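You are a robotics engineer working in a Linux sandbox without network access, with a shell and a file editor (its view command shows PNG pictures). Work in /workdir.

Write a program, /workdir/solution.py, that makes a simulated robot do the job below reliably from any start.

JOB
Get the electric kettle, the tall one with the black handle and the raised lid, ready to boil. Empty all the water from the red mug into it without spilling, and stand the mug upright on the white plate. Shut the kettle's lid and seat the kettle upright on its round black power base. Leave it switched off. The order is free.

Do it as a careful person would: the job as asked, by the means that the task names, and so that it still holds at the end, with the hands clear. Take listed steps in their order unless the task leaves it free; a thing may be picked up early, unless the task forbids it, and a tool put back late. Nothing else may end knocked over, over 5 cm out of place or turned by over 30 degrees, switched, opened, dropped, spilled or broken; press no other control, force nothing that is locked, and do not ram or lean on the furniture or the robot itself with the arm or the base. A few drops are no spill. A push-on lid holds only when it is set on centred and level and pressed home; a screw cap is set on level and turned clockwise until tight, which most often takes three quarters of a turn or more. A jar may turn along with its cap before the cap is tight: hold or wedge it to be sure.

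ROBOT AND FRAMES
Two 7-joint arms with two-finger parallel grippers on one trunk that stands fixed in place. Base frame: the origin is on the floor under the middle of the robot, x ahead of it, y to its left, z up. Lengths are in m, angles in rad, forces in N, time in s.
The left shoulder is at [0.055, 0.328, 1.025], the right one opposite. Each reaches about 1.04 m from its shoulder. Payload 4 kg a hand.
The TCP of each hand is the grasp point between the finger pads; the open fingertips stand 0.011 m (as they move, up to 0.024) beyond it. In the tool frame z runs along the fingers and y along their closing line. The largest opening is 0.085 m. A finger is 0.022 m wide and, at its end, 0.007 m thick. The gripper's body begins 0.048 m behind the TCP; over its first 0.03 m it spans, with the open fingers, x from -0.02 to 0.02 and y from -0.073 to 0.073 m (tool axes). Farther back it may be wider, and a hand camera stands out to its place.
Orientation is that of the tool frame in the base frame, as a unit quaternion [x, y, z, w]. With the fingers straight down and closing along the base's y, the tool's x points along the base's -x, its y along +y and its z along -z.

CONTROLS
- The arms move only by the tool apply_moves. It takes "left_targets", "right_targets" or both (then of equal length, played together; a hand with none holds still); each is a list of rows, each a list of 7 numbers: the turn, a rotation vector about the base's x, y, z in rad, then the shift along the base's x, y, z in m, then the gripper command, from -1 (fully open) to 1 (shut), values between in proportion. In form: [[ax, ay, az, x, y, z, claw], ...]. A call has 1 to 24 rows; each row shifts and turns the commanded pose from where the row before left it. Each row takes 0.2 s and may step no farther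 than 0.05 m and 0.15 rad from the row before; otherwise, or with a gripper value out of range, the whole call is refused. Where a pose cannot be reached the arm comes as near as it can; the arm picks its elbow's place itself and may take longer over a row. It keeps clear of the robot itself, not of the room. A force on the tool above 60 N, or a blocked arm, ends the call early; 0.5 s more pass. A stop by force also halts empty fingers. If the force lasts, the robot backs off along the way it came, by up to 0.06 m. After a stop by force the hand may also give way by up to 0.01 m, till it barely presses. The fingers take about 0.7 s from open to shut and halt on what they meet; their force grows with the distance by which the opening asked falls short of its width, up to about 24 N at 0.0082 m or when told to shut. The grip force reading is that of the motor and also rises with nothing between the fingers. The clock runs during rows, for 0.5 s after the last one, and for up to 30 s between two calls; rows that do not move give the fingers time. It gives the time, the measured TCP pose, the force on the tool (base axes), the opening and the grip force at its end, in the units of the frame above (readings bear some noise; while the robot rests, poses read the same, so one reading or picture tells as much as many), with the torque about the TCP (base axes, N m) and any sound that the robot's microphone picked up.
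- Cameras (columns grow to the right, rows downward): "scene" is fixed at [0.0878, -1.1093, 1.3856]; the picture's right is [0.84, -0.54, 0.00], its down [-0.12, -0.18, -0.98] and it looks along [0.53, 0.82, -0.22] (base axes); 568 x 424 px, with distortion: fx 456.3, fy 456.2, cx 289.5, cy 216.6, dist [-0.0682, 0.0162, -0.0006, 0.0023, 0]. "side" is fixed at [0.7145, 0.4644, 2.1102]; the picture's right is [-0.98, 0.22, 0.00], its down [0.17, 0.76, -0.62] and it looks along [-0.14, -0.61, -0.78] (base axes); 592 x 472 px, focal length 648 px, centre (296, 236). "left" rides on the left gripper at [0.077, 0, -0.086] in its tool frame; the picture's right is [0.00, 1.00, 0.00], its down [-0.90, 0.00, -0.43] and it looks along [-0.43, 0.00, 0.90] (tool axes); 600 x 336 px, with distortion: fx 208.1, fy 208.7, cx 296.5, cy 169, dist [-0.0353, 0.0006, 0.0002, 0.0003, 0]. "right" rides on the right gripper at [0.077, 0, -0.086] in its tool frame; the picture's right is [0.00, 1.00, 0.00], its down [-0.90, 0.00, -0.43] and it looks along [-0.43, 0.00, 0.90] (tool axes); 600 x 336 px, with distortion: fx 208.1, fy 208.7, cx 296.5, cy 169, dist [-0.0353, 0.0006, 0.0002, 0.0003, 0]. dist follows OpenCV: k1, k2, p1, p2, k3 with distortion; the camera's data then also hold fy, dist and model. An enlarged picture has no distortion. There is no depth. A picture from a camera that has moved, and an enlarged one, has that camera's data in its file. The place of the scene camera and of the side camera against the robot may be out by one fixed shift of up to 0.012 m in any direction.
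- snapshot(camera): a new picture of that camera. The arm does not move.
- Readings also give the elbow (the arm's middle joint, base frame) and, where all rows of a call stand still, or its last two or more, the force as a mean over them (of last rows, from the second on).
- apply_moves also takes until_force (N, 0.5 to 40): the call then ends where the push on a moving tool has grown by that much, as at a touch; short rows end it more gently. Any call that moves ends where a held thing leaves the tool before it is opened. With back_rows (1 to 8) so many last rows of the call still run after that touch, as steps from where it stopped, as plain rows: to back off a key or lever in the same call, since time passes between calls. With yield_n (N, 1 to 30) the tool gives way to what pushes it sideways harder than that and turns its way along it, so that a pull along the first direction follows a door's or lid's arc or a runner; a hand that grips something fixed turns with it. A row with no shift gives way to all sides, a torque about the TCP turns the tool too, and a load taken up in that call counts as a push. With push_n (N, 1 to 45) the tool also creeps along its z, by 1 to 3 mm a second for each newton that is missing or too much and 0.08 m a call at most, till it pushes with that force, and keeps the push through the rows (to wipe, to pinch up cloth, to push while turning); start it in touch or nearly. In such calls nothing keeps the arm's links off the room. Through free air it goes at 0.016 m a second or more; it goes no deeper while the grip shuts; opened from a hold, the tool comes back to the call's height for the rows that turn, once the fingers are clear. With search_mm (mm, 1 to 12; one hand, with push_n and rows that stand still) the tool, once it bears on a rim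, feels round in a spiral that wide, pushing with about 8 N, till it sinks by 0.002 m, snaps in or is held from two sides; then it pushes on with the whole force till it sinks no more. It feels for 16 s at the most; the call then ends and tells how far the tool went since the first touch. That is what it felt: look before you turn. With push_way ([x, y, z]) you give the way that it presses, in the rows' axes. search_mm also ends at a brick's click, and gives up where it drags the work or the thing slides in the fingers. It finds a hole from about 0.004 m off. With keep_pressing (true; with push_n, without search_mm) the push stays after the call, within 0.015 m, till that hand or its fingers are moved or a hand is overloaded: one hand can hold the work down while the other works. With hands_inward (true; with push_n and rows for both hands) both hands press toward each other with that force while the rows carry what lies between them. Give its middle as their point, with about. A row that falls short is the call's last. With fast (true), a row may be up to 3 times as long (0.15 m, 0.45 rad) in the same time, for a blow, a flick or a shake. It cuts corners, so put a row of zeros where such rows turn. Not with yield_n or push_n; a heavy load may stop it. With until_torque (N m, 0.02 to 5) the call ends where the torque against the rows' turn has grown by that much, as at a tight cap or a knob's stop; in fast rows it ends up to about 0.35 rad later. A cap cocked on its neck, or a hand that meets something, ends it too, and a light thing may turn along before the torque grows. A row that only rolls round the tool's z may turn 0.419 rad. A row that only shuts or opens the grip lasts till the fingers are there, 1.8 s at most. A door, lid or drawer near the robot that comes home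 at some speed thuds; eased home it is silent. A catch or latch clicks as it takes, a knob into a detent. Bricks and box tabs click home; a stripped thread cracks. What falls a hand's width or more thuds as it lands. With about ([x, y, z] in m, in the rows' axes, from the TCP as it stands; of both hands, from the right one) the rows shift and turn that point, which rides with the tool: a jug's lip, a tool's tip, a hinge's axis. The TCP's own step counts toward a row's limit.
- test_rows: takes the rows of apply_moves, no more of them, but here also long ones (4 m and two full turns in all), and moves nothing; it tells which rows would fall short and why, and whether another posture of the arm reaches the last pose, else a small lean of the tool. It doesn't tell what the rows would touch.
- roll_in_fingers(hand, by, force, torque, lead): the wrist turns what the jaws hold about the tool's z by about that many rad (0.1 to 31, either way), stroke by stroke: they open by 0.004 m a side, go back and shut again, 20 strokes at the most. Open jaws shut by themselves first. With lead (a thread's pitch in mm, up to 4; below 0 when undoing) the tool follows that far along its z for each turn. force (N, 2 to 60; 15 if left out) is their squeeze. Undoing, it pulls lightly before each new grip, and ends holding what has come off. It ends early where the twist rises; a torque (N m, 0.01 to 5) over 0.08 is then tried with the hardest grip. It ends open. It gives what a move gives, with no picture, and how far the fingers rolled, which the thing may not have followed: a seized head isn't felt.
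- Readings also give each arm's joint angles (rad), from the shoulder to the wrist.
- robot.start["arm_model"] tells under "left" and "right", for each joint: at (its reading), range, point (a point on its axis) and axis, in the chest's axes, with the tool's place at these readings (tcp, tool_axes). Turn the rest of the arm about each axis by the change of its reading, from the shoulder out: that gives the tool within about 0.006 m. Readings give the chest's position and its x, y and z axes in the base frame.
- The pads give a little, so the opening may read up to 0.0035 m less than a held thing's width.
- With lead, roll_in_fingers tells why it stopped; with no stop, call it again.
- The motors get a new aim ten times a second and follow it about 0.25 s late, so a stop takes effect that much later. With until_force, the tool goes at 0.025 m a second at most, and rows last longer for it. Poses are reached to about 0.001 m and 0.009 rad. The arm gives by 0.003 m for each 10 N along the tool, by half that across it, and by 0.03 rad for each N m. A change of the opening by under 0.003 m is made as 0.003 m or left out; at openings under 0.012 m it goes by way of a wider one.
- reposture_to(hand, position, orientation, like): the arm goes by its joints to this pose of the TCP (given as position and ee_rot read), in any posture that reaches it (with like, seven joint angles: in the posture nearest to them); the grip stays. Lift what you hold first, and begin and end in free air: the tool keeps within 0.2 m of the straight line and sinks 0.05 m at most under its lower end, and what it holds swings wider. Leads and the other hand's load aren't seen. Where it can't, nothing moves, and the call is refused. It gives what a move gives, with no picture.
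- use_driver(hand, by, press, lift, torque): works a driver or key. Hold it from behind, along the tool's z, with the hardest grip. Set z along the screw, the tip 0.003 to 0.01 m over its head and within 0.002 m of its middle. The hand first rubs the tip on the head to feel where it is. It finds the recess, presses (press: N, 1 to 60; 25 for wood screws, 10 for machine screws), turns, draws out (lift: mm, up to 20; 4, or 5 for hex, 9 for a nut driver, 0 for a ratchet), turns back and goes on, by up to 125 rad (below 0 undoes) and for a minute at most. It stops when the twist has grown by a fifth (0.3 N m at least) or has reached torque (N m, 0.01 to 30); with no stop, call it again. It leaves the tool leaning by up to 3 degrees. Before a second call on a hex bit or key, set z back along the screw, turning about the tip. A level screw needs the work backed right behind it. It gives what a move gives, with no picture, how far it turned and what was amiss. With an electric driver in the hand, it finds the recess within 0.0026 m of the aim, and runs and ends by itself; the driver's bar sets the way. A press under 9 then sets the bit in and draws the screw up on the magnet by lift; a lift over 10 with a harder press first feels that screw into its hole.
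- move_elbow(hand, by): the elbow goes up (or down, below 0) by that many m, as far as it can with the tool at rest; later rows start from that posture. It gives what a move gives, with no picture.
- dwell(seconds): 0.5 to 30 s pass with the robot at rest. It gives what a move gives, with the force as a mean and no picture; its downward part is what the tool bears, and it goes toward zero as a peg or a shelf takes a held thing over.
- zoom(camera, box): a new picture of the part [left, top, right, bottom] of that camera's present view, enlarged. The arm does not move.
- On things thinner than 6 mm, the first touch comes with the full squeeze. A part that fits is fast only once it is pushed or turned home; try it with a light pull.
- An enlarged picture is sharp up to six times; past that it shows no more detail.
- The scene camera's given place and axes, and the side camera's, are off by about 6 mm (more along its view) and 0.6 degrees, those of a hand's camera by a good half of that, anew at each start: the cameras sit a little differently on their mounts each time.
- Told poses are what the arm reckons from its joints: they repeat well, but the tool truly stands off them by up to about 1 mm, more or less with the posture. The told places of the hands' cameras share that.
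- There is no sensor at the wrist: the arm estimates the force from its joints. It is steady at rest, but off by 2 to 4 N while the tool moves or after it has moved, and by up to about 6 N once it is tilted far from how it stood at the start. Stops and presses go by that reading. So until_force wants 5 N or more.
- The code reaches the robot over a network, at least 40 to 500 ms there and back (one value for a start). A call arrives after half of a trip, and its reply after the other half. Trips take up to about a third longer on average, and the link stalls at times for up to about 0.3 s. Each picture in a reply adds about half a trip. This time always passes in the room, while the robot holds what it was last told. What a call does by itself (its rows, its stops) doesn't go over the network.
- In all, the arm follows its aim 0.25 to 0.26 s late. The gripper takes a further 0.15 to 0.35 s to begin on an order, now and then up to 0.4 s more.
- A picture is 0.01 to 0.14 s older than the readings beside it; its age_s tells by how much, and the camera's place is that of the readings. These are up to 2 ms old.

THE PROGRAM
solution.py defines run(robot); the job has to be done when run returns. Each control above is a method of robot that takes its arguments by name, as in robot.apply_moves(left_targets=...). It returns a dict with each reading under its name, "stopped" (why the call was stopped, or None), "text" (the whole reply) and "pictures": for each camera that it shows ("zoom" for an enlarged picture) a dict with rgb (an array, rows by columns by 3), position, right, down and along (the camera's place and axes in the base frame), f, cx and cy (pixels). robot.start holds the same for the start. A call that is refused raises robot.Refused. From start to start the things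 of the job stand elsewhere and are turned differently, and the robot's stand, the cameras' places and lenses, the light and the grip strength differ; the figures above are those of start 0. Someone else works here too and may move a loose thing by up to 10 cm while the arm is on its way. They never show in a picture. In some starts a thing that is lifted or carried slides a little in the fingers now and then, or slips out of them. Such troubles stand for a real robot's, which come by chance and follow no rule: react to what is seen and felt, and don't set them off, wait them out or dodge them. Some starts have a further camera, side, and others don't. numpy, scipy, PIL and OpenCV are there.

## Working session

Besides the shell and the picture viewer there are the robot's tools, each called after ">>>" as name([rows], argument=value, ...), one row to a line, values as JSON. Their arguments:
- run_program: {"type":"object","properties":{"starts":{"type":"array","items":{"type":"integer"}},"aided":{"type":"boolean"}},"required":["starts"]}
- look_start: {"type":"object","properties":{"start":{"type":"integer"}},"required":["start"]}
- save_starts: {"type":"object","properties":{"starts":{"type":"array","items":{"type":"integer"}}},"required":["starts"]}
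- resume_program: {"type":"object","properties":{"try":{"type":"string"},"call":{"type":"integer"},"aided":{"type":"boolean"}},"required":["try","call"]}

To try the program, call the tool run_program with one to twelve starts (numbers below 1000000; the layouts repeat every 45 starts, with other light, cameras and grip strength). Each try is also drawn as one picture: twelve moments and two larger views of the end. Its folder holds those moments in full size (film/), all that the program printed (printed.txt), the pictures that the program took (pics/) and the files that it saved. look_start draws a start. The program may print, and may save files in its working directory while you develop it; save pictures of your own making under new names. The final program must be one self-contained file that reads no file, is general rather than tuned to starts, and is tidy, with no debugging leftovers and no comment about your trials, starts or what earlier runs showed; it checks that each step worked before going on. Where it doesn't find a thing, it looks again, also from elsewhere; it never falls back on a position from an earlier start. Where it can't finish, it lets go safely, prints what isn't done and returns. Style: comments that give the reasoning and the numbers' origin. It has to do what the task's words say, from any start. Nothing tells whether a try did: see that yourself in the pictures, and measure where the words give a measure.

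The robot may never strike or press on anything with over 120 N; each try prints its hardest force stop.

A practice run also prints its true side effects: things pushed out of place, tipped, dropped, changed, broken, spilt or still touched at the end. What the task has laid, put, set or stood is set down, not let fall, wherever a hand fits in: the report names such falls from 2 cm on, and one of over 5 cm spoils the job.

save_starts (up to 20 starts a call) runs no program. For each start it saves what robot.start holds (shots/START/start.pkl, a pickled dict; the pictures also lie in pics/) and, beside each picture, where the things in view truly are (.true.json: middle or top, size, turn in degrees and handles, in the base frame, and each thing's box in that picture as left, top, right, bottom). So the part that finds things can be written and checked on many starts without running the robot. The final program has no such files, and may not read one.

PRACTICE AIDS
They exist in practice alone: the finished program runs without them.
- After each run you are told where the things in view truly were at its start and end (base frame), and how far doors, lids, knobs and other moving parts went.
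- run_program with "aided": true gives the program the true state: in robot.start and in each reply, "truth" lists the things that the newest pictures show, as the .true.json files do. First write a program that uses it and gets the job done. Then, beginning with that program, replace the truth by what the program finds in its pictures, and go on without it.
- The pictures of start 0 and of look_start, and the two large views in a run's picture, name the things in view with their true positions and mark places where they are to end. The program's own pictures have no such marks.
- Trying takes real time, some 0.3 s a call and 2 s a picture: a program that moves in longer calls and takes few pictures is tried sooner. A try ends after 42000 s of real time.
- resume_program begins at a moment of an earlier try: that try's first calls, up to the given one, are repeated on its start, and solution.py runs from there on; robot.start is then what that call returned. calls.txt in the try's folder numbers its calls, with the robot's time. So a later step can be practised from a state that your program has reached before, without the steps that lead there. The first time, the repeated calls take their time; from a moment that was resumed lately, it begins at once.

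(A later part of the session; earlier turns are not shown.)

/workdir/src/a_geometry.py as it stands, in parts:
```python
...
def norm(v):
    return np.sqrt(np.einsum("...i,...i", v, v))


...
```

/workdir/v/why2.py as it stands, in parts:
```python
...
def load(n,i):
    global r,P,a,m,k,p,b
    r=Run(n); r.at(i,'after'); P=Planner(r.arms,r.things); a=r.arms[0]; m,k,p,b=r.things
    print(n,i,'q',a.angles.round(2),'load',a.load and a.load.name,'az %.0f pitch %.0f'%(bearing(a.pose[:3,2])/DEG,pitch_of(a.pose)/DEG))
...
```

>>> run_program(starts=[36,8,24,14,34,1371,842,15,39,37,30,4], aided=true)

```text
start 36: the program ran to its end; ended at 388 s after 370 calls; force stops 0; side effects: kettle base was pushed out of place; picture: runs/031_start36/film.png
truly, at the start (base frame, m): mug middle [0.653, -0.181, 0.967], turned 131.0 degrees; electric kettle middle [0.638, 0.042, 1.031], turned -120.0 degrees; side plate middle [0.682, -0.476, 0.93], turned 82.0 degrees; kettle lid middle [0.629, 0.025, 1.195], turned to 81.9 degrees (shut 0.0, open 82.0); kettle base middle [0.825, -0.451, 0.943], turned 118.0 degrees; hob screw middle [0.686, 0.35, 0.923], turned -87.0 degrees; hob screw middle [0.69, 0.44, 0.928], turned -90.0 degrees; hob screw middle [0.712, 0.382, 0.923], turned 47.0 degrees; insulating tape middle [0.7, 0.22, 0.929], turned -90.0 degrees; kettle switch middle [0.604, -0.016, 0.942], turned to -0.0 degrees (shut 0.0, open 14.0); tool drawer middle [0.615, 0.419, 0.774], slid to 0.0 (shut 0.0, open 0.42)
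truly, at the end (base frame, m): mug middle [0.676, -0.46, 0.974], turned 110.0 degrees; electric kettle middle [0.837, -0.473, 1.047], turned -130.0 degrees; side plate middle [0.682, -0.476, 0.93], turned 82.0 degrees; kettle lid middle [0.856, -0.451, 1.155], turned to -0.0 degrees (shut 0.0, open 82.0); kettle base middle [0.858, -0.45, 0.931], turned 117.0 degrees; pan support middle [0.215, -0.771, 1.053], turned -127.0 degrees; microwave door middle [0.725, -0.813, 1.11], turned to 0.0 degrees (shut 0.0, open 95.0)
truly, parts that move: kettle lid turns from 0 (shut) to 82 (open) degrees: 81.9 at the start, -0 to 81.9 on the way, -0 at the end; kettle switch turns from 0 (shut) to 14 (open) degrees: -0 at the start, -0 to -0 on the way, 0 at the end; tool drawer slides from 0 (shut) to 420 (open) mm: 0 at the start, 0 to 0 on the way, 0 at the end; microwave door turns from 0 (shut) to 95 (open) degrees: 0 at the start, 0 to 0 on the way, 0 at the end; extension switch turns from -10 (shut) to 10 (open) degrees: 10 at the start, 10 to 10 on the way, 10 at the end

start 8: the program ran to its end; ended at 601 s after 427 calls; force stops 0; side effects: none; picture: runs/031_start8/film.png
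truly, at the start (base frame, m): mug middle [0.457, -0.471, 0.967], turned -138.0 degrees; electric kettle middle [0.512, -0.254, 1.031], turned 5.0 degrees; side plate middle [0.436, -0.734, 0.93], turned 11.0 degrees; kettle lid middle [0.532, -0.252, 1.195], turned to 81.9 degrees (shut 0.0, open 82.0); kettle base middle [0.76, -0.835, 0.931], turned -96.0 degrees; cross-head screwdriver middle [0.45, 0.48, 0.934], turned 86.0 degrees; blanking cap middle [0.52, 0.27, 0.944], turned -90.0 degrees; gas union middle [0.52, 0.27, 0.935], turned -90.0 degrees; kettle switch middle [0.579, -0.249, 0.942], turned to -0.0 degrees (shut 0.0, open 14.0); pliers middle [0.521, 0.498, 0.928], turned -81.0 degrees; detail brush middle [0.59, 0.315, 0.928], turned -114.0 degrees; hob screw middle [0.49, 0.14, 0.928], turned -90.0 degrees; insulating tape middle [0.5, -0.08, 0.929], turned -90.0 degrees; hob screw middle [0.512, 0.082, 0.923], turned 47.0 degrees; wire brush middle [0.598, 0.57, 0.94], turned -79.0 degrees; hob screw middle [0.486, 0.05, 0.923], turned -87.0 degrees
truly, at the end (base frame, m): mug middle [0.421, -0.741, 0.974], turned -159.0 degrees; electric kettle middle [0.76, -0.802, 1.047], turned 89.0 degrees; side plate middle [0.436, -0.734, 0.93], turned 11.0 degrees; kettle lid middle [0.759, -0.83, 1.155], turned to -0.0 degrees (shut 0.0, open 82.0); kettle base middle [0.76, -0.835, 0.931], turned -96.0 degrees; blanking cap middle [0.52, 0.27, 0.944], turned -90.0 degrees; gas union middle [0.52, 0.27, 0.935], turned -90.0 degrees; cross-head screwdriver middle [0.45, 0.48, 0.934], turned 86.0 degrees; detail brush middle [0.59, 0.315, 0.928], turned -114.0 degrees
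truly, parts that move: kettle lid turns from 0 (shut) to 82 (open) degrees: 81.9 at the start, -0 to 81.9 on the way, -0 at the end; kettle switch turns from 0 (shut) to 14 (open) degrees: -0 at the start, -0 to -0 on the way, 0 at the end; extension switch turns from -10 (shut) to 10 (open) degrees: 10 at the start, 10 to 10 on the way, 10 at the end; microwave door turns from 0 (shut) to 95 (open) degrees: 0 at the start, 0 to 0 on the way, 0 at the end; tool drawer slides from 0 (shut) to 420 (open) mm: 0 at the start, 0 to 0 on the way, 0 at the end

start 24: the program ran to its end; ended at 412 s after 449 calls; force stops 0; side effects: none; picture: runs/031_start24/film.png
truly, at the start (base frame, m): mug middle [0.469, -0.261, 0.967], turned 103.0 degrees; electric kettle middle [0.615, -0.066, 1.031], turned 29.0 degrees; side plate middle [0.511, -0.579, 0.93], turned 142.0 degrees; kettle lid middle [0.632, -0.056, 1.195], turned to 81.9 degrees (shut 0.0, open 82.0); kettle base middle [0.798, -0.621, 0.931], turned 169.0 degrees; hob screw middle [0.54, 0.34, 0.928], turned -90.0 degrees; hob screw middle [0.536, 0.25, 0.923], turned -87.0 degrees; hob screw middle [0.562, 0.282, 0.923], turned 47.0 degrees; blanking cap middle [0.57, 0.47, 0.944], turned -90.0 degrees; gas union middle [0.57, 0.47, 0.935], turned -90.0 degrees; insulating tape middle [0.55, 0.12, 0.929], turned -90.0 degrees; hob screw middle [0.654, 0.32, 0.932], turned -90.0 degrees; screw dish middle [0.67, 0.32, 0.933], turned -90.0 degrees; hob screw middle [0.674, 0.335, 0.927], turned 48.0 degrees; hob screw middle [0.68, 0.306, 0.932], turned -90.0 degrees; tool drawer middle [0.465, 0.319, 0.774], slid to 0.0 (shut 0.0, open 0.42)
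truly, at the end (base frame, m): mug middle [0.494, -0.583, 0.974], turned -171.0 degrees; electric kettle middle [0.798, -0.591, 1.047], turned 90.0 degrees; side plate middle [0.511, -0.579, 0.93], turned 142.0 degrees; kettle lid middle [0.797, -0.62, 1.155], turned to -0.0 degrees (shut 0.0, open 82.0); kettle base middle [0.798, -0.621, 0.931], turned 169.0 degrees; blanking cap middle [0.57, 0.47, 0.944], turned -90.0 degrees; microwave door middle [0.575, -0.913, 1.11], turned to 0.0 degrees (shut 0.0, open 95.0); gas union middle [0.57, 0.47, 0.935], turned -90.0 degrees
truly, parts that move: kettle lid turns from 0 (shut) to 82 (open) degrees: 81.9 at the start, -0 to 81.9 on the way, -0 at the end; tool drawer slides from 0 (shut) to 420 (open) mm: 0 at the start, 0 to 0 on the way, 0 at the end; microwave door turns from 0 (shut) to 95 (open) degrees: 0 at the start, 0 to 0 on the way, 0 at the end; kettle switch turns from 0 (shut) to 14 (open) degrees: -0 at the start, -0 to -0 on the way, 0 at the end; extension switch turns from -10 (shut) to 10 (open) degrees: 10 at the start, 10 to 10 on the way, 10 at the end

start 14: the program ran to its end; ended at 477 s after 403 calls; force stops 0; side effects: none; picture: runs/031_start14/film.png
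truly, at the start (base frame, m): mug middle [0.53, -0.234, 0.967], turned 147.0 degrees; electric kettle middle [0.535, -0.002, 1.031], turned 159.0 degrees; side plate middle [0.603, -0.442, 0.93], turned 10.0 degrees; kettle lid middle [0.517, 0.004, 1.195], turned to 81.9 degrees (shut 0.0, open 82.0); kettle base middle [0.931, -0.565, 0.931], turned -90.0 degrees; hob screw middle [0.586, 0.3, 0.923], turned -87.0 degrees; hob screw middle [0.59, 0.39, 0.928], turned -90.0 degrees; hob screw middle [0.612, 0.332, 0.923], turned 47.0 degrees; insulating tape middle [0.6, 0.17, 0.929], turned -90.0 degrees; blanking cap middle [0.62, 0.52, 0.944], turned -90.0 degrees; kettle switch middle [0.473, 0.022, 0.942], turned to -0.0 degrees (shut 0.0, open 14.0); tool drawer middle [0.515, 0.369, 0.774], slid to 0.0 (shut 0.0, open 0.42); hob screw middle [0.704, 0.37, 0.932], turned -90.0 degrees; screw dish middle [0.72, 0.37, 0.933], turned -90.0 degrees; cooker knob middle [0.725, 0.2, 0.931], turned 178.0 degrees; cooker knob middle [0.75, 0.28, 0.931], turned -115.0 degrees
truly, at the end (base frame, m): mug middle [0.608, -0.455, 0.974], turned -72.0 degrees; electric kettle middle [0.918, -0.531, 1.047], turned 110.0 degrees; side plate middle [0.603, -0.442, 0.93], turned 10.0 degrees; kettle lid middle [0.928, -0.558, 1.155], turned to -0.0 degrees (shut 0.0, open 82.0); kettle base middle [0.931, -0.565, 0.931], turned -90.0 degrees; microwave door middle [0.625, -0.863, 1.11], turned to 0.0 degrees (shut 0.0, open 95.0)
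truly, parts that move: kettle lid turns from 0 (shut) to 82 (open) degrees: 81.9 at the start, -0 to 81.9 on the way, -0 at the end; kettle switch turns from 0 (shut) to 14 (open) degrees: -0 at the start, -0 to -0 on the way, 0 at the end; tool drawer slides from 0 (shut) to 420 (open) mm: 0 at the start, 0 to 0 on the way, 0 at the end; microwave door turns from 0 (shut) to 95 (open) degrees: 0 at the start, 0 to 0 on the way, 0 at the end; extension switch turns from -10 (shut) to 10 (open) degrees: 10 at the start, 10 to 10 on the way, 10 at the end

start 34: the program ran to its end; ended at 341 s after 410 calls; force stops 0; side effects: none; picture: runs/031_start34/film.png
truly, at the start (base frame, m): mug middle [0.653, -0.193, 0.967], turned -16.0 degrees; electric kettle middle [0.65, 0.052, 1.031], turned 138.0 degrees; side plate middle [0.636, -0.492, 0.93], turned -78.0 degrees; kettle lid middle [0.635, 0.065, 1.195], turned to 81.9 degrees (shut 0.0, open 82.0); kettle base middle [0.932, -0.375, 0.931], turned -173.0 degrees; hob screw middle [0.686, 0.35, 0.923], turned -87.0 degrees; kettle switch middle [0.601, 0.097, 0.942], turned to -0.0 degrees (shut 0.0, open 14.0); hob screw middle [0.712, 0.382, 0.923], turned 47.0 degrees; insulating tape middle [0.7, 0.22, 0.929], turned -90.0 degrees; tool drawer middle [0.615, 0.419, 0.774], slid to 0.0 (shut 0.0, open 0.42)
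truly, at the end (base frame, m): mug middle [0.636, -0.51, 0.974], turned -91.0 degrees; electric kettle middle [0.913, -0.348, 1.047], turned 120.0 degrees; side plate middle [0.636, -0.492, 0.93], turned -78.0 degrees; kettle lid middle [0.927, -0.373, 1.155], turned to -0.0 degrees (shut 0.0, open 82.0); kettle base middle [0.932, -0.375, 0.931], turned -173.0 degrees; pan support middle [0.215, -0.771, 1.053], turned -127.0 degrees; microwave door middle [0.725, -0.813, 1.11], turned to 0.0 degrees (shut 0.0, open 95.0)
truly, parts that move: kettle lid turns from 0 (shut) to 82 (open) degrees: 81.9 at the start, -0 to 81.9 on the way, -0 at the end; kettle switch turns from 0 (shut) to 14 (open) degrees: -0 at the start, -0 to -0 on the way, 0 at the end; tool drawer slides from 0 (shut) to 420 (open) mm: 0 at the start, 0 to 0 on the way, 0 at the end; microwave door turns from 0 (shut) to 95 (open) degrees: 0 at the start, 0 to 0 on the way, 0 at the end; extension switch turns from -10 (shut) to 10 (open) degrees: 10 at the start, 10 to 10 on the way, 10 at the end; microwave level dial turns from 0 (shut) to 180 (open) degrees: 180 at the start, 180 to 180 on the way, 180 at the end; microwave time dial turns from 0 (shut) to 300 (open) degrees: 0 at the start, 0 to 0 on the way, 0 at the end

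start 1371: the program ran to its end; ended at 487 s after 324 calls; force stops 0; side effects: none; picture: runs/031_start1371/film.png
truly, at the start (base frame, m): mug middle [0.485, -0.31, 0.967], turned 175.0 degrees; electric kettle middle [0.596, -0.032, 1.031], turned -83.0 degrees; side plate middle [0.566, -0.551, 0.93], turned -24.0 degrees; kettle lid middle [0.599, -0.051, 1.195], turned to 81.9 degrees (shut 0.0, open 82.0); kettle base middle [0.907, -0.599, 0.931], turned -85.0 degrees; hob screw middle [0.54, 0.34, 0.928], turned -90.0 degrees; hob screw middle [0.536, 0.25, 0.923], turned -87.0 degrees; hob screw middle [0.562, 0.282, 0.923], turned 47.0 degrees; blanking cap middle [0.57, 0.47, 0.944], turned -90.0 degrees; gas union middle [0.57, 0.47, 0.935], turned -90.0 degrees; insulating tape middle [0.55, 0.12, 0.929], turned -90.0 degrees; hob screw middle [0.654, 0.32, 0.932], turned -90.0 degrees; screw dish middle [0.67, 0.32, 0.933], turned -90.0 degrees; hob screw middle [0.674, 0.335, 0.927], turned 48.0 degrees; hob screw middle [0.68, 0.306, 0.932], turned -90.0 degrees; tool drawer middle [0.465, 0.319, 0.774], slid to 0.0 (shut 0.0, open 0.42)
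truly, at the end (base frame, m): mug middle [0.561, -0.537, 0.974], turned 112.0 degrees; electric kettle middle [0.882, -0.62, 1.047], turned -138.0 degrees; side plate middle [0.566, -0.551, 0.93], turned -24.0 degrees; kettle lid middle [0.904, -0.601, 1.155], turned to -0.0 degrees (shut 0.0, open 82.0); kettle base middle [0.907, -0.599, 0.931], turned -85.0 degrees; blanking cap middle [0.57, 0.47, 0.944], turned -90.0 degrees; microwave door middle [0.575, -0.913, 1.11], turned to 0.0 degrees (shut 0.0, open 95.0); gas union middle [0.57, 0.47, 0.935], turned -90.0 degrees
truly, parts that move: kettle lid turns from 0 (shut) to 82 (open) degrees: 81.9 at the start, -0 to 81.9 on the way, -0 at the end; tool drawer slides from 0 (shut) to 420 (open) mm: 0 at the start, 0 to 0 on the way, 0 at the end; microwave door turns from 0 (shut) to 95 (open) degrees: 0 at the start, 0 to 0 on the way, 0 at the end; kettle switch turns from 0 (shut) to 14 (open) degrees: -0 at the start, -0 to -0 on the way, 0 at the end; extension switch turns from -10 (shut) to 10 (open) degrees: 10 at the start, 10 to 10 on the way, 10 at the end

start 842: the program ran to its end; ended at 474 s after 403 calls; force stops 0; side effects: none; picture: runs/031_start842/film.png
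truly, at the start (base frame, m): mug middle [0.53, -0.248, 0.967], turned -90.0 degrees; electric kettle middle [0.538, -0.097, 1.031], turned -174.0 degrees; side plate middle [0.567, -0.429, 0.93], turned -2.0 degrees; kettle lid middle [0.519, -0.1, 1.195], turned to 81.9 degrees (shut 0.0, open 82.0); kettle base middle [0.794, -0.502, 0.931], turned -16.0 degrees; hob screw middle [0.59, 0.34, 0.928], turned -90.0 degrees; hob screw middle [0.586, 0.25, 0.923], turned -87.0 degrees; kettle switch middle [0.472, -0.104, 0.942], turned to -0.0 degrees (shut 0.0, open 14.0); hob screw middle [0.612, 0.282, 0.923], turned 47.0 degrees; blanking cap middle [0.62, 0.47, 0.944], turned -90.0 degrees; gas union middle [0.62, 0.47, 0.935], turned -90.0 degrees; insulating tape middle [0.6, 0.12, 0.929], turned -90.0 degrees; tool drawer middle [0.515, 0.319, 0.774], slid to 0.0 (shut 0.0, open 0.42); cross-head screwdriver middle [0.55, 0.68, 0.934], turned 86.0 degrees; screw dish middle [0.72, 0.32, 0.933], turned -90.0 degrees; hob screw middle [0.724, 0.335, 0.927], turned 48.0 degrees
truly, at the end (base frame, m): mug middle [0.551, -0.435, 0.974], turned -160.0 degrees; electric kettle middle [0.778, -0.471, 1.047], turned 119.0 degrees; side plate middle [0.567, -0.429, 0.93], turned -2.0 degrees; kettle lid middle [0.791, -0.496, 1.155], turned to -0.0 degrees (shut 0.0, open 82.0); kettle base middle [0.794, -0.502, 0.931], turned -16.0 degrees; blanking cap middle [0.62, 0.47, 0.944], turned -90.0 degrees
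truly, parts that move: kettle lid turns from 0 (shut) to 82 (open) degrees: 81.9 at the start, -0 to 81.9 on the way, -0 at the end; kettle switch turns from 0 (shut) to 14 (open) degrees: -0 at the start, -0 to -0 on the way, 0 at the end; tool drawer slides from 0 (shut) to 420 (open) mm: 0 at the start, 0 to 0 on the way, 0 at the end; extension switch turns from -10 (shut) to 10 (open) degrees: 10 at the start, 10 to 10 on the way, 10 at the end

start 15: the program ran to its end; ended at 373 s after 401 calls; force stops 0; side effects: none; picture: runs/031_start15/film.png
truly, at the start (base frame, m): mug middle [0.444, -0.227, 0.967], turned 90.0 degrees; electric kettle middle [0.606, 0.004, 1.031], turned 123.0 degrees; side plate middle [0.476, -0.476, 0.93], turned -179.0 degrees; kettle lid middle [0.595, 0.02, 1.195], turned to 81.9 degrees (shut 0.0, open 82.0); kettle base middle [0.765, -0.332, 0.942], turned 55.0 degrees; hob screw middle [0.536, 0.3, 0.923], turned -87.0 degrees; hob screw middle [0.54, 0.39, 0.928], turned -90.0 degrees; hob screw middle [0.562, 0.332, 0.923], turned 47.0 degrees; insulating tape middle [0.55, 0.17, 0.929], turned -90.0 degrees; blanking cap middle [0.57, 0.52, 0.944], turned -90.0 degrees; gas union middle [0.57, 0.52, 0.935], turned -90.0 degrees; screw dish middle [0.67, 0.37, 0.933], turned -90.0 degrees; hob screw middle [0.674, 0.385, 0.927], turned 48.0 degrees; tool drawer middle [0.465, 0.369, 0.774], slid to 0.0 (shut 0.0, open 0.42); kettle switch middle [0.57, 0.06, 0.942], turned to 0.0 degrees (shut 0.0, open 14.0); cooker knob middle [0.675, 0.2, 0.931], turned 178.0 degrees
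truly, at the end (base frame, m): mug middle [0.479, -0.494, 0.974], turned -81.0 degrees; electric kettle middle [0.756, -0.301, 1.051], turned 86.0 degrees; side plate middle [0.476, -0.476, 0.93], turned -179.0 degrees; kettle lid middle [0.745, -0.331, 1.159], turned to -0.0 degrees (shut 0.0, open 82.0); kettle base middle [0.765, -0.333, 0.936], turned 53.0 degrees; microwave door middle [0.575, -0.863, 1.11], turned to 0.0 degrees (shut 0.0, open 95.0); hob screw middle [0.562, 0.332, 0.923], turned 47.0 degrees; hob screw middle [0.536, 0.3, 0.923], turned -87.0 degrees; blanking cap middle [0.57, 0.52, 0.944], turned -90.0 degrees
truly, parts that move: kettle lid turns from 0 (shut) to 82 (open) degrees: 81.9 at the start, -0 to 81.9 on the way, -0 at the end; tool drawer slides from 0 (shut) to 420 (open) mm: 0 at the start, 0 to 0 on the way, 0 at the end; kettle switch turns from 0 (shut) to 14 (open) degrees: 0 at the start, 0 to 0 on the way, 0 at the end; microwave door turns from 0 (shut) to 95 (open) degrees: 0 at the start, 0 to 0 on the way, 0 at the end; extension switch turns from -10 (shut) to 10 (open) degrees: 10 at the start, 10 to 10 on the way, 10 at the end

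start 39: the program ran to its end; ended at 616 s after 659 calls; force stops 0; side effects: kettle base was pushed out of place; picture: runs/031_start39/film.png
truly, at the start (base frame, m): mug middle [0.457, -0.091, 0.967], turned -90.0 degrees; electric kettle middle [0.58, -0.012, 1.031], turned -90.0 degrees; side plate middle [0.509, -0.326, 0.93], turned 176.0 degrees; kettle lid middle [0.581, -0.032, 1.195], turned to 81.9 degrees (shut 0.0, open 82.0); kettle base middle [0.756, -0.326, 0.942], turned 66.0 degrees; hob screw middle [0.536, 0.3, 0.923], turned -87.0 degrees; hob screw middle [0.54, 0.39, 0.928], turned -90.0 degrees; hob screw middle [0.562, 0.332, 0.923], turned 47.0 degrees; insulating tape middle [0.55, 0.17, 0.929], turned -90.0 degrees; hob screw middle [0.654, 0.37, 0.932], turned -90.0 degrees; screw dish middle [0.67, 0.37, 0.933], turned -90.0 degrees; hob screw middle [0.68, 0.356, 0.932], turned -90.0 degrees; hob screw middle [0.674, 0.385, 0.927], turned 48.0 degrees; tool drawer middle [0.465, 0.369, 0.774], slid to 0.0 (shut 0.0, open 0.42); kettle switch middle [0.58, -0.079, 0.942], turned to -0.0 degrees (shut 0.0, open 14.0); cooker knob middle [0.675, 0.2, 0.931], turned 178.0 degrees
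truly, at the end (base frame, m): mug middle [0.495, -0.334, 0.974], turned -151.0 degrees; electric kettle middle [0.761, -0.301, 1.047], turned 61.0 degrees; side plate middle [0.509, -0.326, 0.93], turned 176.0 degrees; kettle lid middle [0.747, -0.326, 1.155], turned to -0.0 degrees (shut 0.0, open 82.0); kettle base middle [0.748, -0.332, 0.931], turned 64.0 degrees; microwave door middle [0.575, -0.863, 1.11], turned to 0.0 degrees (shut 0.0, open 95.0); blanking cap middle [0.57, 0.52, 0.944], turned -90.0 degrees
truly, parts that move: kettle lid turns from 0 (shut) to 82 (open) degrees: 81.9 at the start, -0 to 81.9 on the way, -0 at the end; tool drawer slides from 0 (shut) to 420 (open) mm: 0 at the start, 0 to 0 on the way, 0 at the end; kettle switch turns from 0 (shut) to 14 (open) degrees: -0 at the start, -0 to -0 on the way, 0 at the end; microwave door turns from 0 (shut) to 95 (open) degrees: 0 at the start, 0 to 0 on the way, 0 at the end; extension switch turns from -10 (shut) to 10 (open) degrees: 10 at the start, 10 to 10 on the way, 10 at the end

start 37: the program ran to its end; ended at 488 s after 472 calls; force stops 0; side effects: none; picture: runs/031_start37/film.png
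truly, at the start (base frame, m): mug middle [0.709, -0.194, 0.968], turned 94.0 degrees; electric kettle middle [0.571, -0.188, 1.031], turned 96.0 degrees; side plate middle [0.612, -0.656, 0.93], turned 5.0 degrees; kettle lid middle [0.569, -0.169, 1.195], turned to 81.9 degrees (shut 0.0, open 82.0); kettle base middle [0.895, -0.474, 0.931], turned -92.0 degrees; cross-head screwdriver middle [0.6, 0.53, 0.934], turned 86.0 degrees; kettle switch middle [0.564, -0.122, 0.942], turned to -0.0 degrees (shut 0.0, open 14.0); blanking cap middle [0.67, 0.32, 0.944], turned -90.0 degrees; gas union middle [0.67, 0.32, 0.935], turned -90.0 degrees; hob screw middle [0.64, 0.19, 0.928], turned -90.0 degrees; hob screw middle [0.662, 0.132, 0.923], turned 47.0 degrees; hob screw middle [0.636, 0.1, 0.923], turned -87.0 degrees; pliers middle [0.671, 0.548, 0.928], turned -81.0 degrees; detail brush middle [0.74, 0.365, 0.928], turned -114.0 degrees; tool drawer middle [0.565, 0.169, 0.774], slid to 0.0 (shut 0.0, open 0.42)
truly, at the end (base frame, m): mug middle [0.614, -0.639, 0.974], turned 79.0 degrees; electric kettle middle [0.878, -0.445, 1.047], turned 120.0 degrees; side plate middle [0.612, -0.656, 0.93], turned 5.0 degrees; kettle lid middle [0.892, -0.47, 1.155], turned to -0.0 degrees (shut 0.0, open 82.0); kettle base middle [0.895, -0.474, 0.931], turned -92.0 degrees; blanking cap middle [0.67, 0.32, 0.944], turned -90.0 degrees; cross-head screwdriver middle [0.6, 0.53, 0.934], turned 86.0 degrees
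truly, parts that move: kettle lid turns from 0 (shut) to 82 (open) degrees: 81.9 at the start, -0 to 82 on the way, -0 at the end; kettle switch turns from 0 (shut) to 14 (open) degrees: -0 at the start, -0 to -0 on the way, 0 at the end; tool drawer slides from 0 (shut) to 420 (open) mm: 0 at the start, 0 to 0 on the way, 0 at the end; extension switch turns from -10 (shut) to 10 (open) degrees: 10 at the start, 10 to 10 on the way, 10 at the end

start 30: the program ran to its end; ended at 434 s after 446 calls; force stops 0; side effects: none; picture: runs/031_start30/film.png
truly, at the start (base frame, m): mug middle [0.673, -0.142, 0.967], turned -99.0 degrees; electric kettle middle [0.675, 0.06, 1.031], turned -10.0 degrees; side plate middle [0.638, -0.405, 0.93], turned 18.0 degrees; kettle lid middle [0.694, 0.057, 1.195], turned to 81.9 degrees (shut 0.0, open 82.0); kettle base middle [0.885, -0.441, 0.932], turned 148.0 degrees; hob screw middle [0.686, 0.35, 0.923], turned -87.0 degrees; insulating tape middle [0.7, 0.22, 0.929], turned -90.0 degrees; tool drawer middle [0.615, 0.419, 0.774], slid to 0.0 (shut 0.0, open 0.42)
truly, at the end (base frame, m): mug middle [0.627, -0.392, 0.974], turned 130.0 degrees; electric kettle middle [0.861, -0.459, 1.047], turned -141.0 degrees; side plate middle [0.638, -0.405, 0.93], turned 18.0 degrees; kettle lid middle [0.883, -0.441, 1.155], turned to -0.0 degrees (shut 0.0, open 82.0); kettle base middle [0.884, -0.441, 0.931], turned 148.0 degrees; pan support middle [0.215, -0.771, 1.053], turned -127.0 degrees; microwave door middle [0.725, -0.813, 1.11], turned to 0.0 degrees (shut 0.0, open 95.0)
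truly, parts that move: kettle lid turns from 0 (shut) to 82 (open) degrees: 81.9 at the start, -0 to 81.9 on the way, -0 at the end; tool drawer slides from 0 (shut) to 420 (open) mm: 0 at the start, 0 to 0 on the way, 0 at the end; microwave door turns from 0 (shut) to 95 (open) degrees: 0 at the start, 0 to 0 on the way, 0 at the end; kettle switch turns from 0 (shut) to 14 (open) degrees: -0 at the start, -0 to -0 on the way, 0 at the end; extension switch turns from -10 (shut) to 10 (open) degrees: 10 at the start, 10 to 10 on the way, 10 at the end

start 4: the program ran to its end; ended at 427 s after 474 calls; force stops 0; side effects: none; picture: runs/031_start4/film.png
truly, at the start (base frame, m): mug middle [0.572, -0.25, 0.967], turned -84.0 degrees; electric kettle middle [0.579, -0.048, 1.031], turned 23.0 degrees; side plate middle [0.569, -0.555, 0.93], turned 84.0 degrees; kettle lid middle [0.596, -0.04, 1.195], turned to 81.9 degrees (shut 0.0, open 82.0); kettle base middle [0.793, -0.346, 0.932], turned 169.0 degrees; hob screw middle [0.586, 0.25, 0.923], turned -87.0 degrees; hob screw middle [0.612, 0.282, 0.923], turned 47.0 degrees; blanking cap middle [0.62, 0.47, 0.944], turned -90.0 degrees; gas union middle [0.62, 0.47, 0.935], turned -90.0 degrees; insulating tape middle [0.6, 0.12, 0.929], turned -90.0 degrees; tool drawer middle [0.515, 0.319, 0.774], slid to 0.0 (shut 0.0, open 0.42); hob screw middle [0.704, 0.32, 0.932], turned -90.0 degrees; cross-head screwdriver middle [0.55, 0.68, 0.934], turned 86.0 degrees; screw dish middle [0.72, 0.32, 0.933], turned -90.0 degrees; hob screw middle [0.724, 0.335, 0.927], turned 48.0 degrees; hob screw middle [0.73, 0.306, 0.932], turned -90.0 degrees
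truly, at the end (base frame, m): mug middle [0.566, -0.571, 0.974], turned -101.0 degrees; electric kettle middle [0.803, -0.316, 1.047], turned 71.0 degrees; side plate middle [0.569, -0.555, 0.93], turned 84.0 degrees; kettle lid middle [0.793, -0.343, 1.155], turned to -0.0 degrees (shut 0.0, open 82.0); kettle base middle [0.793, -0.346, 0.931], turned 169.0 degrees; blanking cap middle [0.62, 0.47, 0.944], turned -90.0 degrees
truly, parts that move: kettle lid turns from 0 (shut) to 82 (open) degrees: 81.9 at the start, -0 to 81.9 on the way, -0 at the end; tool drawer slides from 0 (shut) to 420 (open) mm: 0 at the start, 0 to 0 on the way, 0 at the end; kettle switch turns from 0 (shut) to 14 (open) degrees: -0 at the start, -0 to -0 on the way, 0 at the end; extension switch turns from -10 (shut) to 10 (open) degrees: 10 at the start, 10 to 10 on the way, 10 at the end; microwave door turns from 0 (shut) to 95 (open) degrees: 0 at the start, 0 to 0 on the way, 0 at the end
```

```bash
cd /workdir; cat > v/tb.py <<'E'
import pickle,glob,os,numpy as np
np.set_printoptions(precision=3,suppress=True)
for r in sorted(glob.glob('runs/02[2-9]*')+glob.glob('runs/03*')):
    if not os.path.exists(r+'/log.pkl'): continue
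    L=pickle.load(open(r+'/log.pkl','rb')); L=L[0] if isinstance(L,tuple) else L
    B=[e['T']['kettle base'] for e in L if 'kettle base' in e.get('T',{})]
    if B and B[0]['tilt']>=3:
        a,b=B[0],B[-1]; far=max(np.linalg.norm(np.array(x['centre'])-a['centre']) for x in B)
        print(r,np.array(b['centre'])-a['centre'],'max %.3f'%far,'tilt',a['tilt'],b['tilt'],'yaw',a['yaw'],b['yaw'],a['foot_top_z'],b['foot_top_z'])
E
python3 v/tb.py; grep -v "look\|exit" runs/031_start39/out.txt | tail -42 | cut -c1-160
```

```text
runs/022_start1 [ 0.     0.    -0.001] max 0.001 tilt 6 6 yaw -131.0 -130.0 [0.918, 0.959] [0.918, 0.958]
runs/022_start13 [0. 0. 0.] max 0.000 tilt 5 5 yaw 100.0 100.0 [0.917, 0.958] [0.917, 0.958]
runs/022_start20 [ 0.002  0.    -0.003] max 0.004 tilt 3 0 yaw 108.0 106.0 [0.918, 0.953] [0.92, 0.943]
runs/022_start36 [-0.024  0.15  -0.012] max 0.152 tilt 10 0 yaw 118.0 82.0 [0.916, 0.971] [0.92, 0.943]
runs/022_start7 [ 0.001  0.002 -0.005] max 0.005 tilt 171 174 yaw 87.0 87.0 [0.918, 0.969] [0.917, 0.962]
runs/023_start20 [0. 0. 0.] max 0.000 tilt 3 3 yaw 108.0 108.0 [0.918, 0.953] [0.918, 0.953]
runs/024_start1 [ 0.015 -0.008 -0.003] max 0.017 tilt 6 4 yaw -131.0 -133.0 [0.918, 0.959] [0.918, 0.954]
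runs/024_start13 [ 0.001  0.001 -0.006] max 0.006 tilt 5 0 yaw 100.0 99.0 [0.917, 0.958] [0.92, 0.943]
runs/024_start36 [0.001 0.    0.   ] max 0.001 tilt 10 10 yaw 118.0 118.0 [0.916, 0.971] [0.916, 0.971]
runs/025_start15 [-0.007 -0.009 -0.01 ] max 0.015 tilt 9 0 yaw 55.0 53.0 [0.913, 0.971] [0.92, 0.943]
runs/025_start18 [ 0.    -0.006 -0.005] max 0.008 tilt 5 0 yaw 116.0 118.0 [0.916, 0.959] [0.92, 0.943]
runs/025_start36 [ 0.004  0.001 -0.006] max 0.007 tilt 10 4 yaw 118.0 118.0 [0.916, 0.971] [0.918, 0.956]
runs/025_start39 [ 0.001 -0.001 -0.005] max 0.005 tilt 10 5 yaw 66.0 66.0 [0.913, 0.971] [0.916, 0.958]
runs/025_start7 [ 0.002 -0.001 -0.004] max 0.005 tilt 171 174 yaw 87.0 87.0 [0.918, 0.969] [0.917, 0.962]
runs/026_start1 [ 0.002 -0.002 -0.001] max 0.003 tilt 6 6 yaw -131.0 -129.0 [0.918, 0.959] [0.918, 0.958]
runs/026_start13 [0. 0. 0.] max 0.000 tilt 5 5 yaw 100.0 100.0 [0.917, 0.958] [0.917, 0.958]
runs/026_start15 [ 0.001 -0.001 -0.006] max 0.006 tilt 9 4 yaw 55.0 53.0 [0.913, 0.971] [0.917, 0.954]
runs/026_start18 [-0.001 -0.001 -0.003] max 0.003 tilt 5 2 yaw 116.0 117.0 [0.916, 0.959] [0.918, 0.95]
runs/026_start23 [-0.002 -0.002 -0.004] max 0.005 tilt 177 180 yaw 160.0 160.0 [0.919, 0.951] [0.92, 0.943]
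runs/026_start39 [ 0.002 -0.001 -0.005] max 0.005 tilt 10 4 yaw 66.0 65.0 [0.913, 0.971] [0.918, 0.955]
runs/028_start36 [ 0.027  0.001 -0.009] max 0.028 tilt 10 2 yaw 118.0 116.0 [0.916, 0.971] [0.919, 0.95]
runs/028_start81 [ 0.019  0.    -0.009] max 0.021 tilt 10 2 yaw 123.0 123.0 [0.913, 0.972] [0.918, 0.95]
runs/030_start15 [ 0.001  0.001 -0.005] max 0.005 tilt 9 5 yaw 55.0 54.0 [0.913, 0.971] [0.917, 0.957]
runs/030_start36 [ 0.032  0.001 -0.012] max 0.034 tilt 10 0 yaw 118.0 116.0 [0.916, 0.971] [0.92, 0.943]
runs/031_start15 [ 0.    -0.001 -0.006] max 0.006 tilt 9 4 yaw 55.0 53.0 [0.913, 0.971] [0.917, 0.956]
runs/031_start36 [ 0.033  0.001 -0.012] max 0.035 tilt 10 0 yaw 118.0 117.0 [0.916, 0.971] [0.92, 0.943]
runs/031_start39 [-0.008 -0.006 -0.011] max 0.015 tilt 10 0 yaw 66.0 64.0 [0.913, 0.971] [0.92, 0.943]
  418 [376/271] stands_on kettle power base 
  418 [384/279]    on seat [-0.177  0.33  -0.014] tilt 4.6 False
  418 [399/294] swivel kettle 
  418 [399/294] begin 
  418 [399/294]    plan left cost 0.9 az -35 pitch 40
  456 [425/310] release left  F [ 2.  1. -3.] gap 0.026
  468 [442/322] begin 
  468 [442/322]    plan right cost 0.8 az -12 pitch 8
  497 [465/336] lift right F [-1.  1.  2.] gap 0.038
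  500 [470/340] convey right  power base F [ -2.  -2. -17.] gap 0.0388
  500 [470/340]    go_on 0.4
  513 [494/360]    end pose: tilt 5 yaw 60 [-0.003 -0.     0.016] q [ 0.6  0.7  0.3  1.5 -1.2 -1.   1.1]
  513 [494/360] set_down right  F [ -3.  -1. -15.] gap 0.0392
  522 [501/364] release right  F [-1.  0. -3.] gap 0.038
  535 [514/372] stands_on kettle power base 
  535 [521/379]    on seat [-0.006 -0.009  0.005] tilt 4.4 False
  535 [521/379] RETRY the kettle does not stand well on the power base [-2. -2.  1.] 0.0552
  535 [521/379] seat_kettle
  535 [521/379] stands_on kettle power base 
  535 [528/386]    on seat [-0.006 -0.009  0.005] tilt 4.4 False
  535 [541/399] begin 
  535 [541/399]    plan right cost 0.6 az -38 pitch 6
  559 [564/414] lift right F [-1.  0. -0.] gap 0.038
  562 [569/418] convey right  power base F [ -1.  -2. -16.] gap 0.0384
  562 [569/418]    go_on 0.4
  568 [586/432] RETRY the kettle has slid in the fingers [  0.  -2. -15.] 0.0384
  568 [586/432] seat_kettle
  568 [586/432] convey right  power base F [  0.  -2. -15.] gap 0.0384
  568 [586/432]    go_on 0.4
  576 [611/453]    end pose: tilt 3 yaw 60 [-0.001 -0.001  0.017] q [ 0.6  0.7  0.2  1.5 -1.3 -0.9  1.2]
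  576 [611/453] set_down right  F [ -1.  -2. -15.] gap 0.0384
  589 [622/457] release right  F [ 2. -0. -3.] gap 0.0364
  603 [635/465] stands_on kettle power base 
  603 [642/472]    on seat [-0.002  0.007  0.007] tilt 1.9 True
  614 [643/472] place_mug
  614 [643/472] stands_on mug plate 
  614 [651/480]    on seat [ 0.002 -0.    -0.001] tilt 0.2 True
  614 [651/480] seat_kettle
  614 [651/480] stands_on kettle power base 
  614 [659/488]    on seat [-0.002  0.008  0.007] tilt 2.0 True
Done: mug emptied and on the plate, lid shut, kettle on its base.
  614 [659/488] end
```

View /workdir/runs/031_start39/film.png

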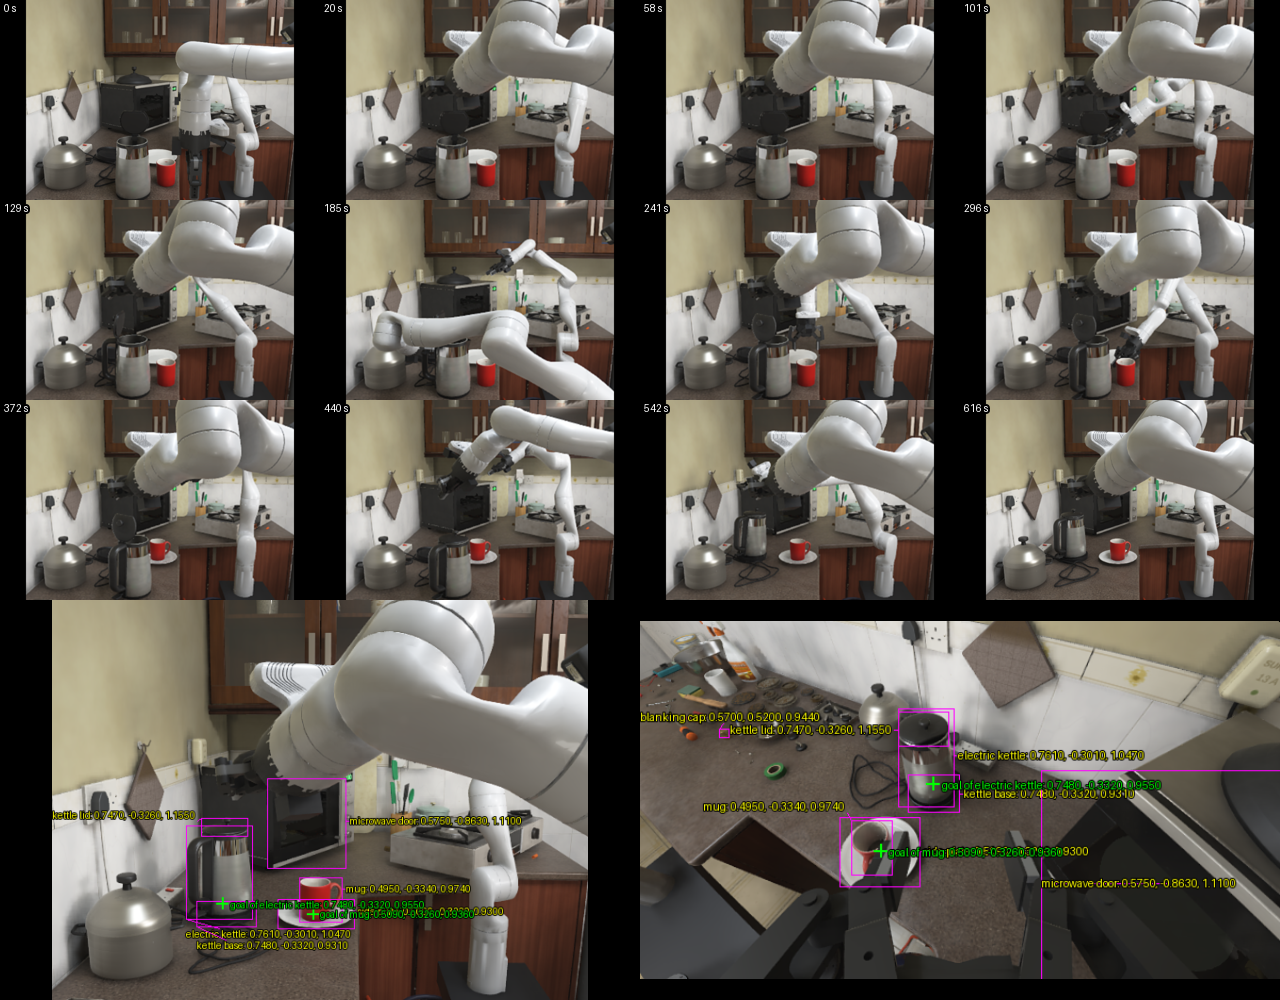

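```bash
cd /workdir && ls && wc -l src/*.py && diff -r src old/src_run031 && echo same; for d in runs/031_*; do echo $d $(grep -c RETRY $d/out.txt); done
```

```text
__pycache__
dev
old
pics
runs
shots
solution.py
src
start0
v
   167 src/a_geometry.py
   269 src/b_things.py
   229 src/c_arm.py
   357 src/d_plan.py
    84 src/e_camera.py
   133 src/f_fit.py
   244 src/g_eyes.py
   367 src/h_handling.py
   198 src/i_job.py
  2048 total
same
runs/031_start1371 0
runs/031_start14 0
runs/031_start15 0
runs/031_start24 0
runs/031_start30 1
runs/031_start34 0
runs/031_start36 1
runs/031_start37 0
runs/031_start39 2
runs/031_start4 1
runs/031_start8 0
runs/031_start842 0
```

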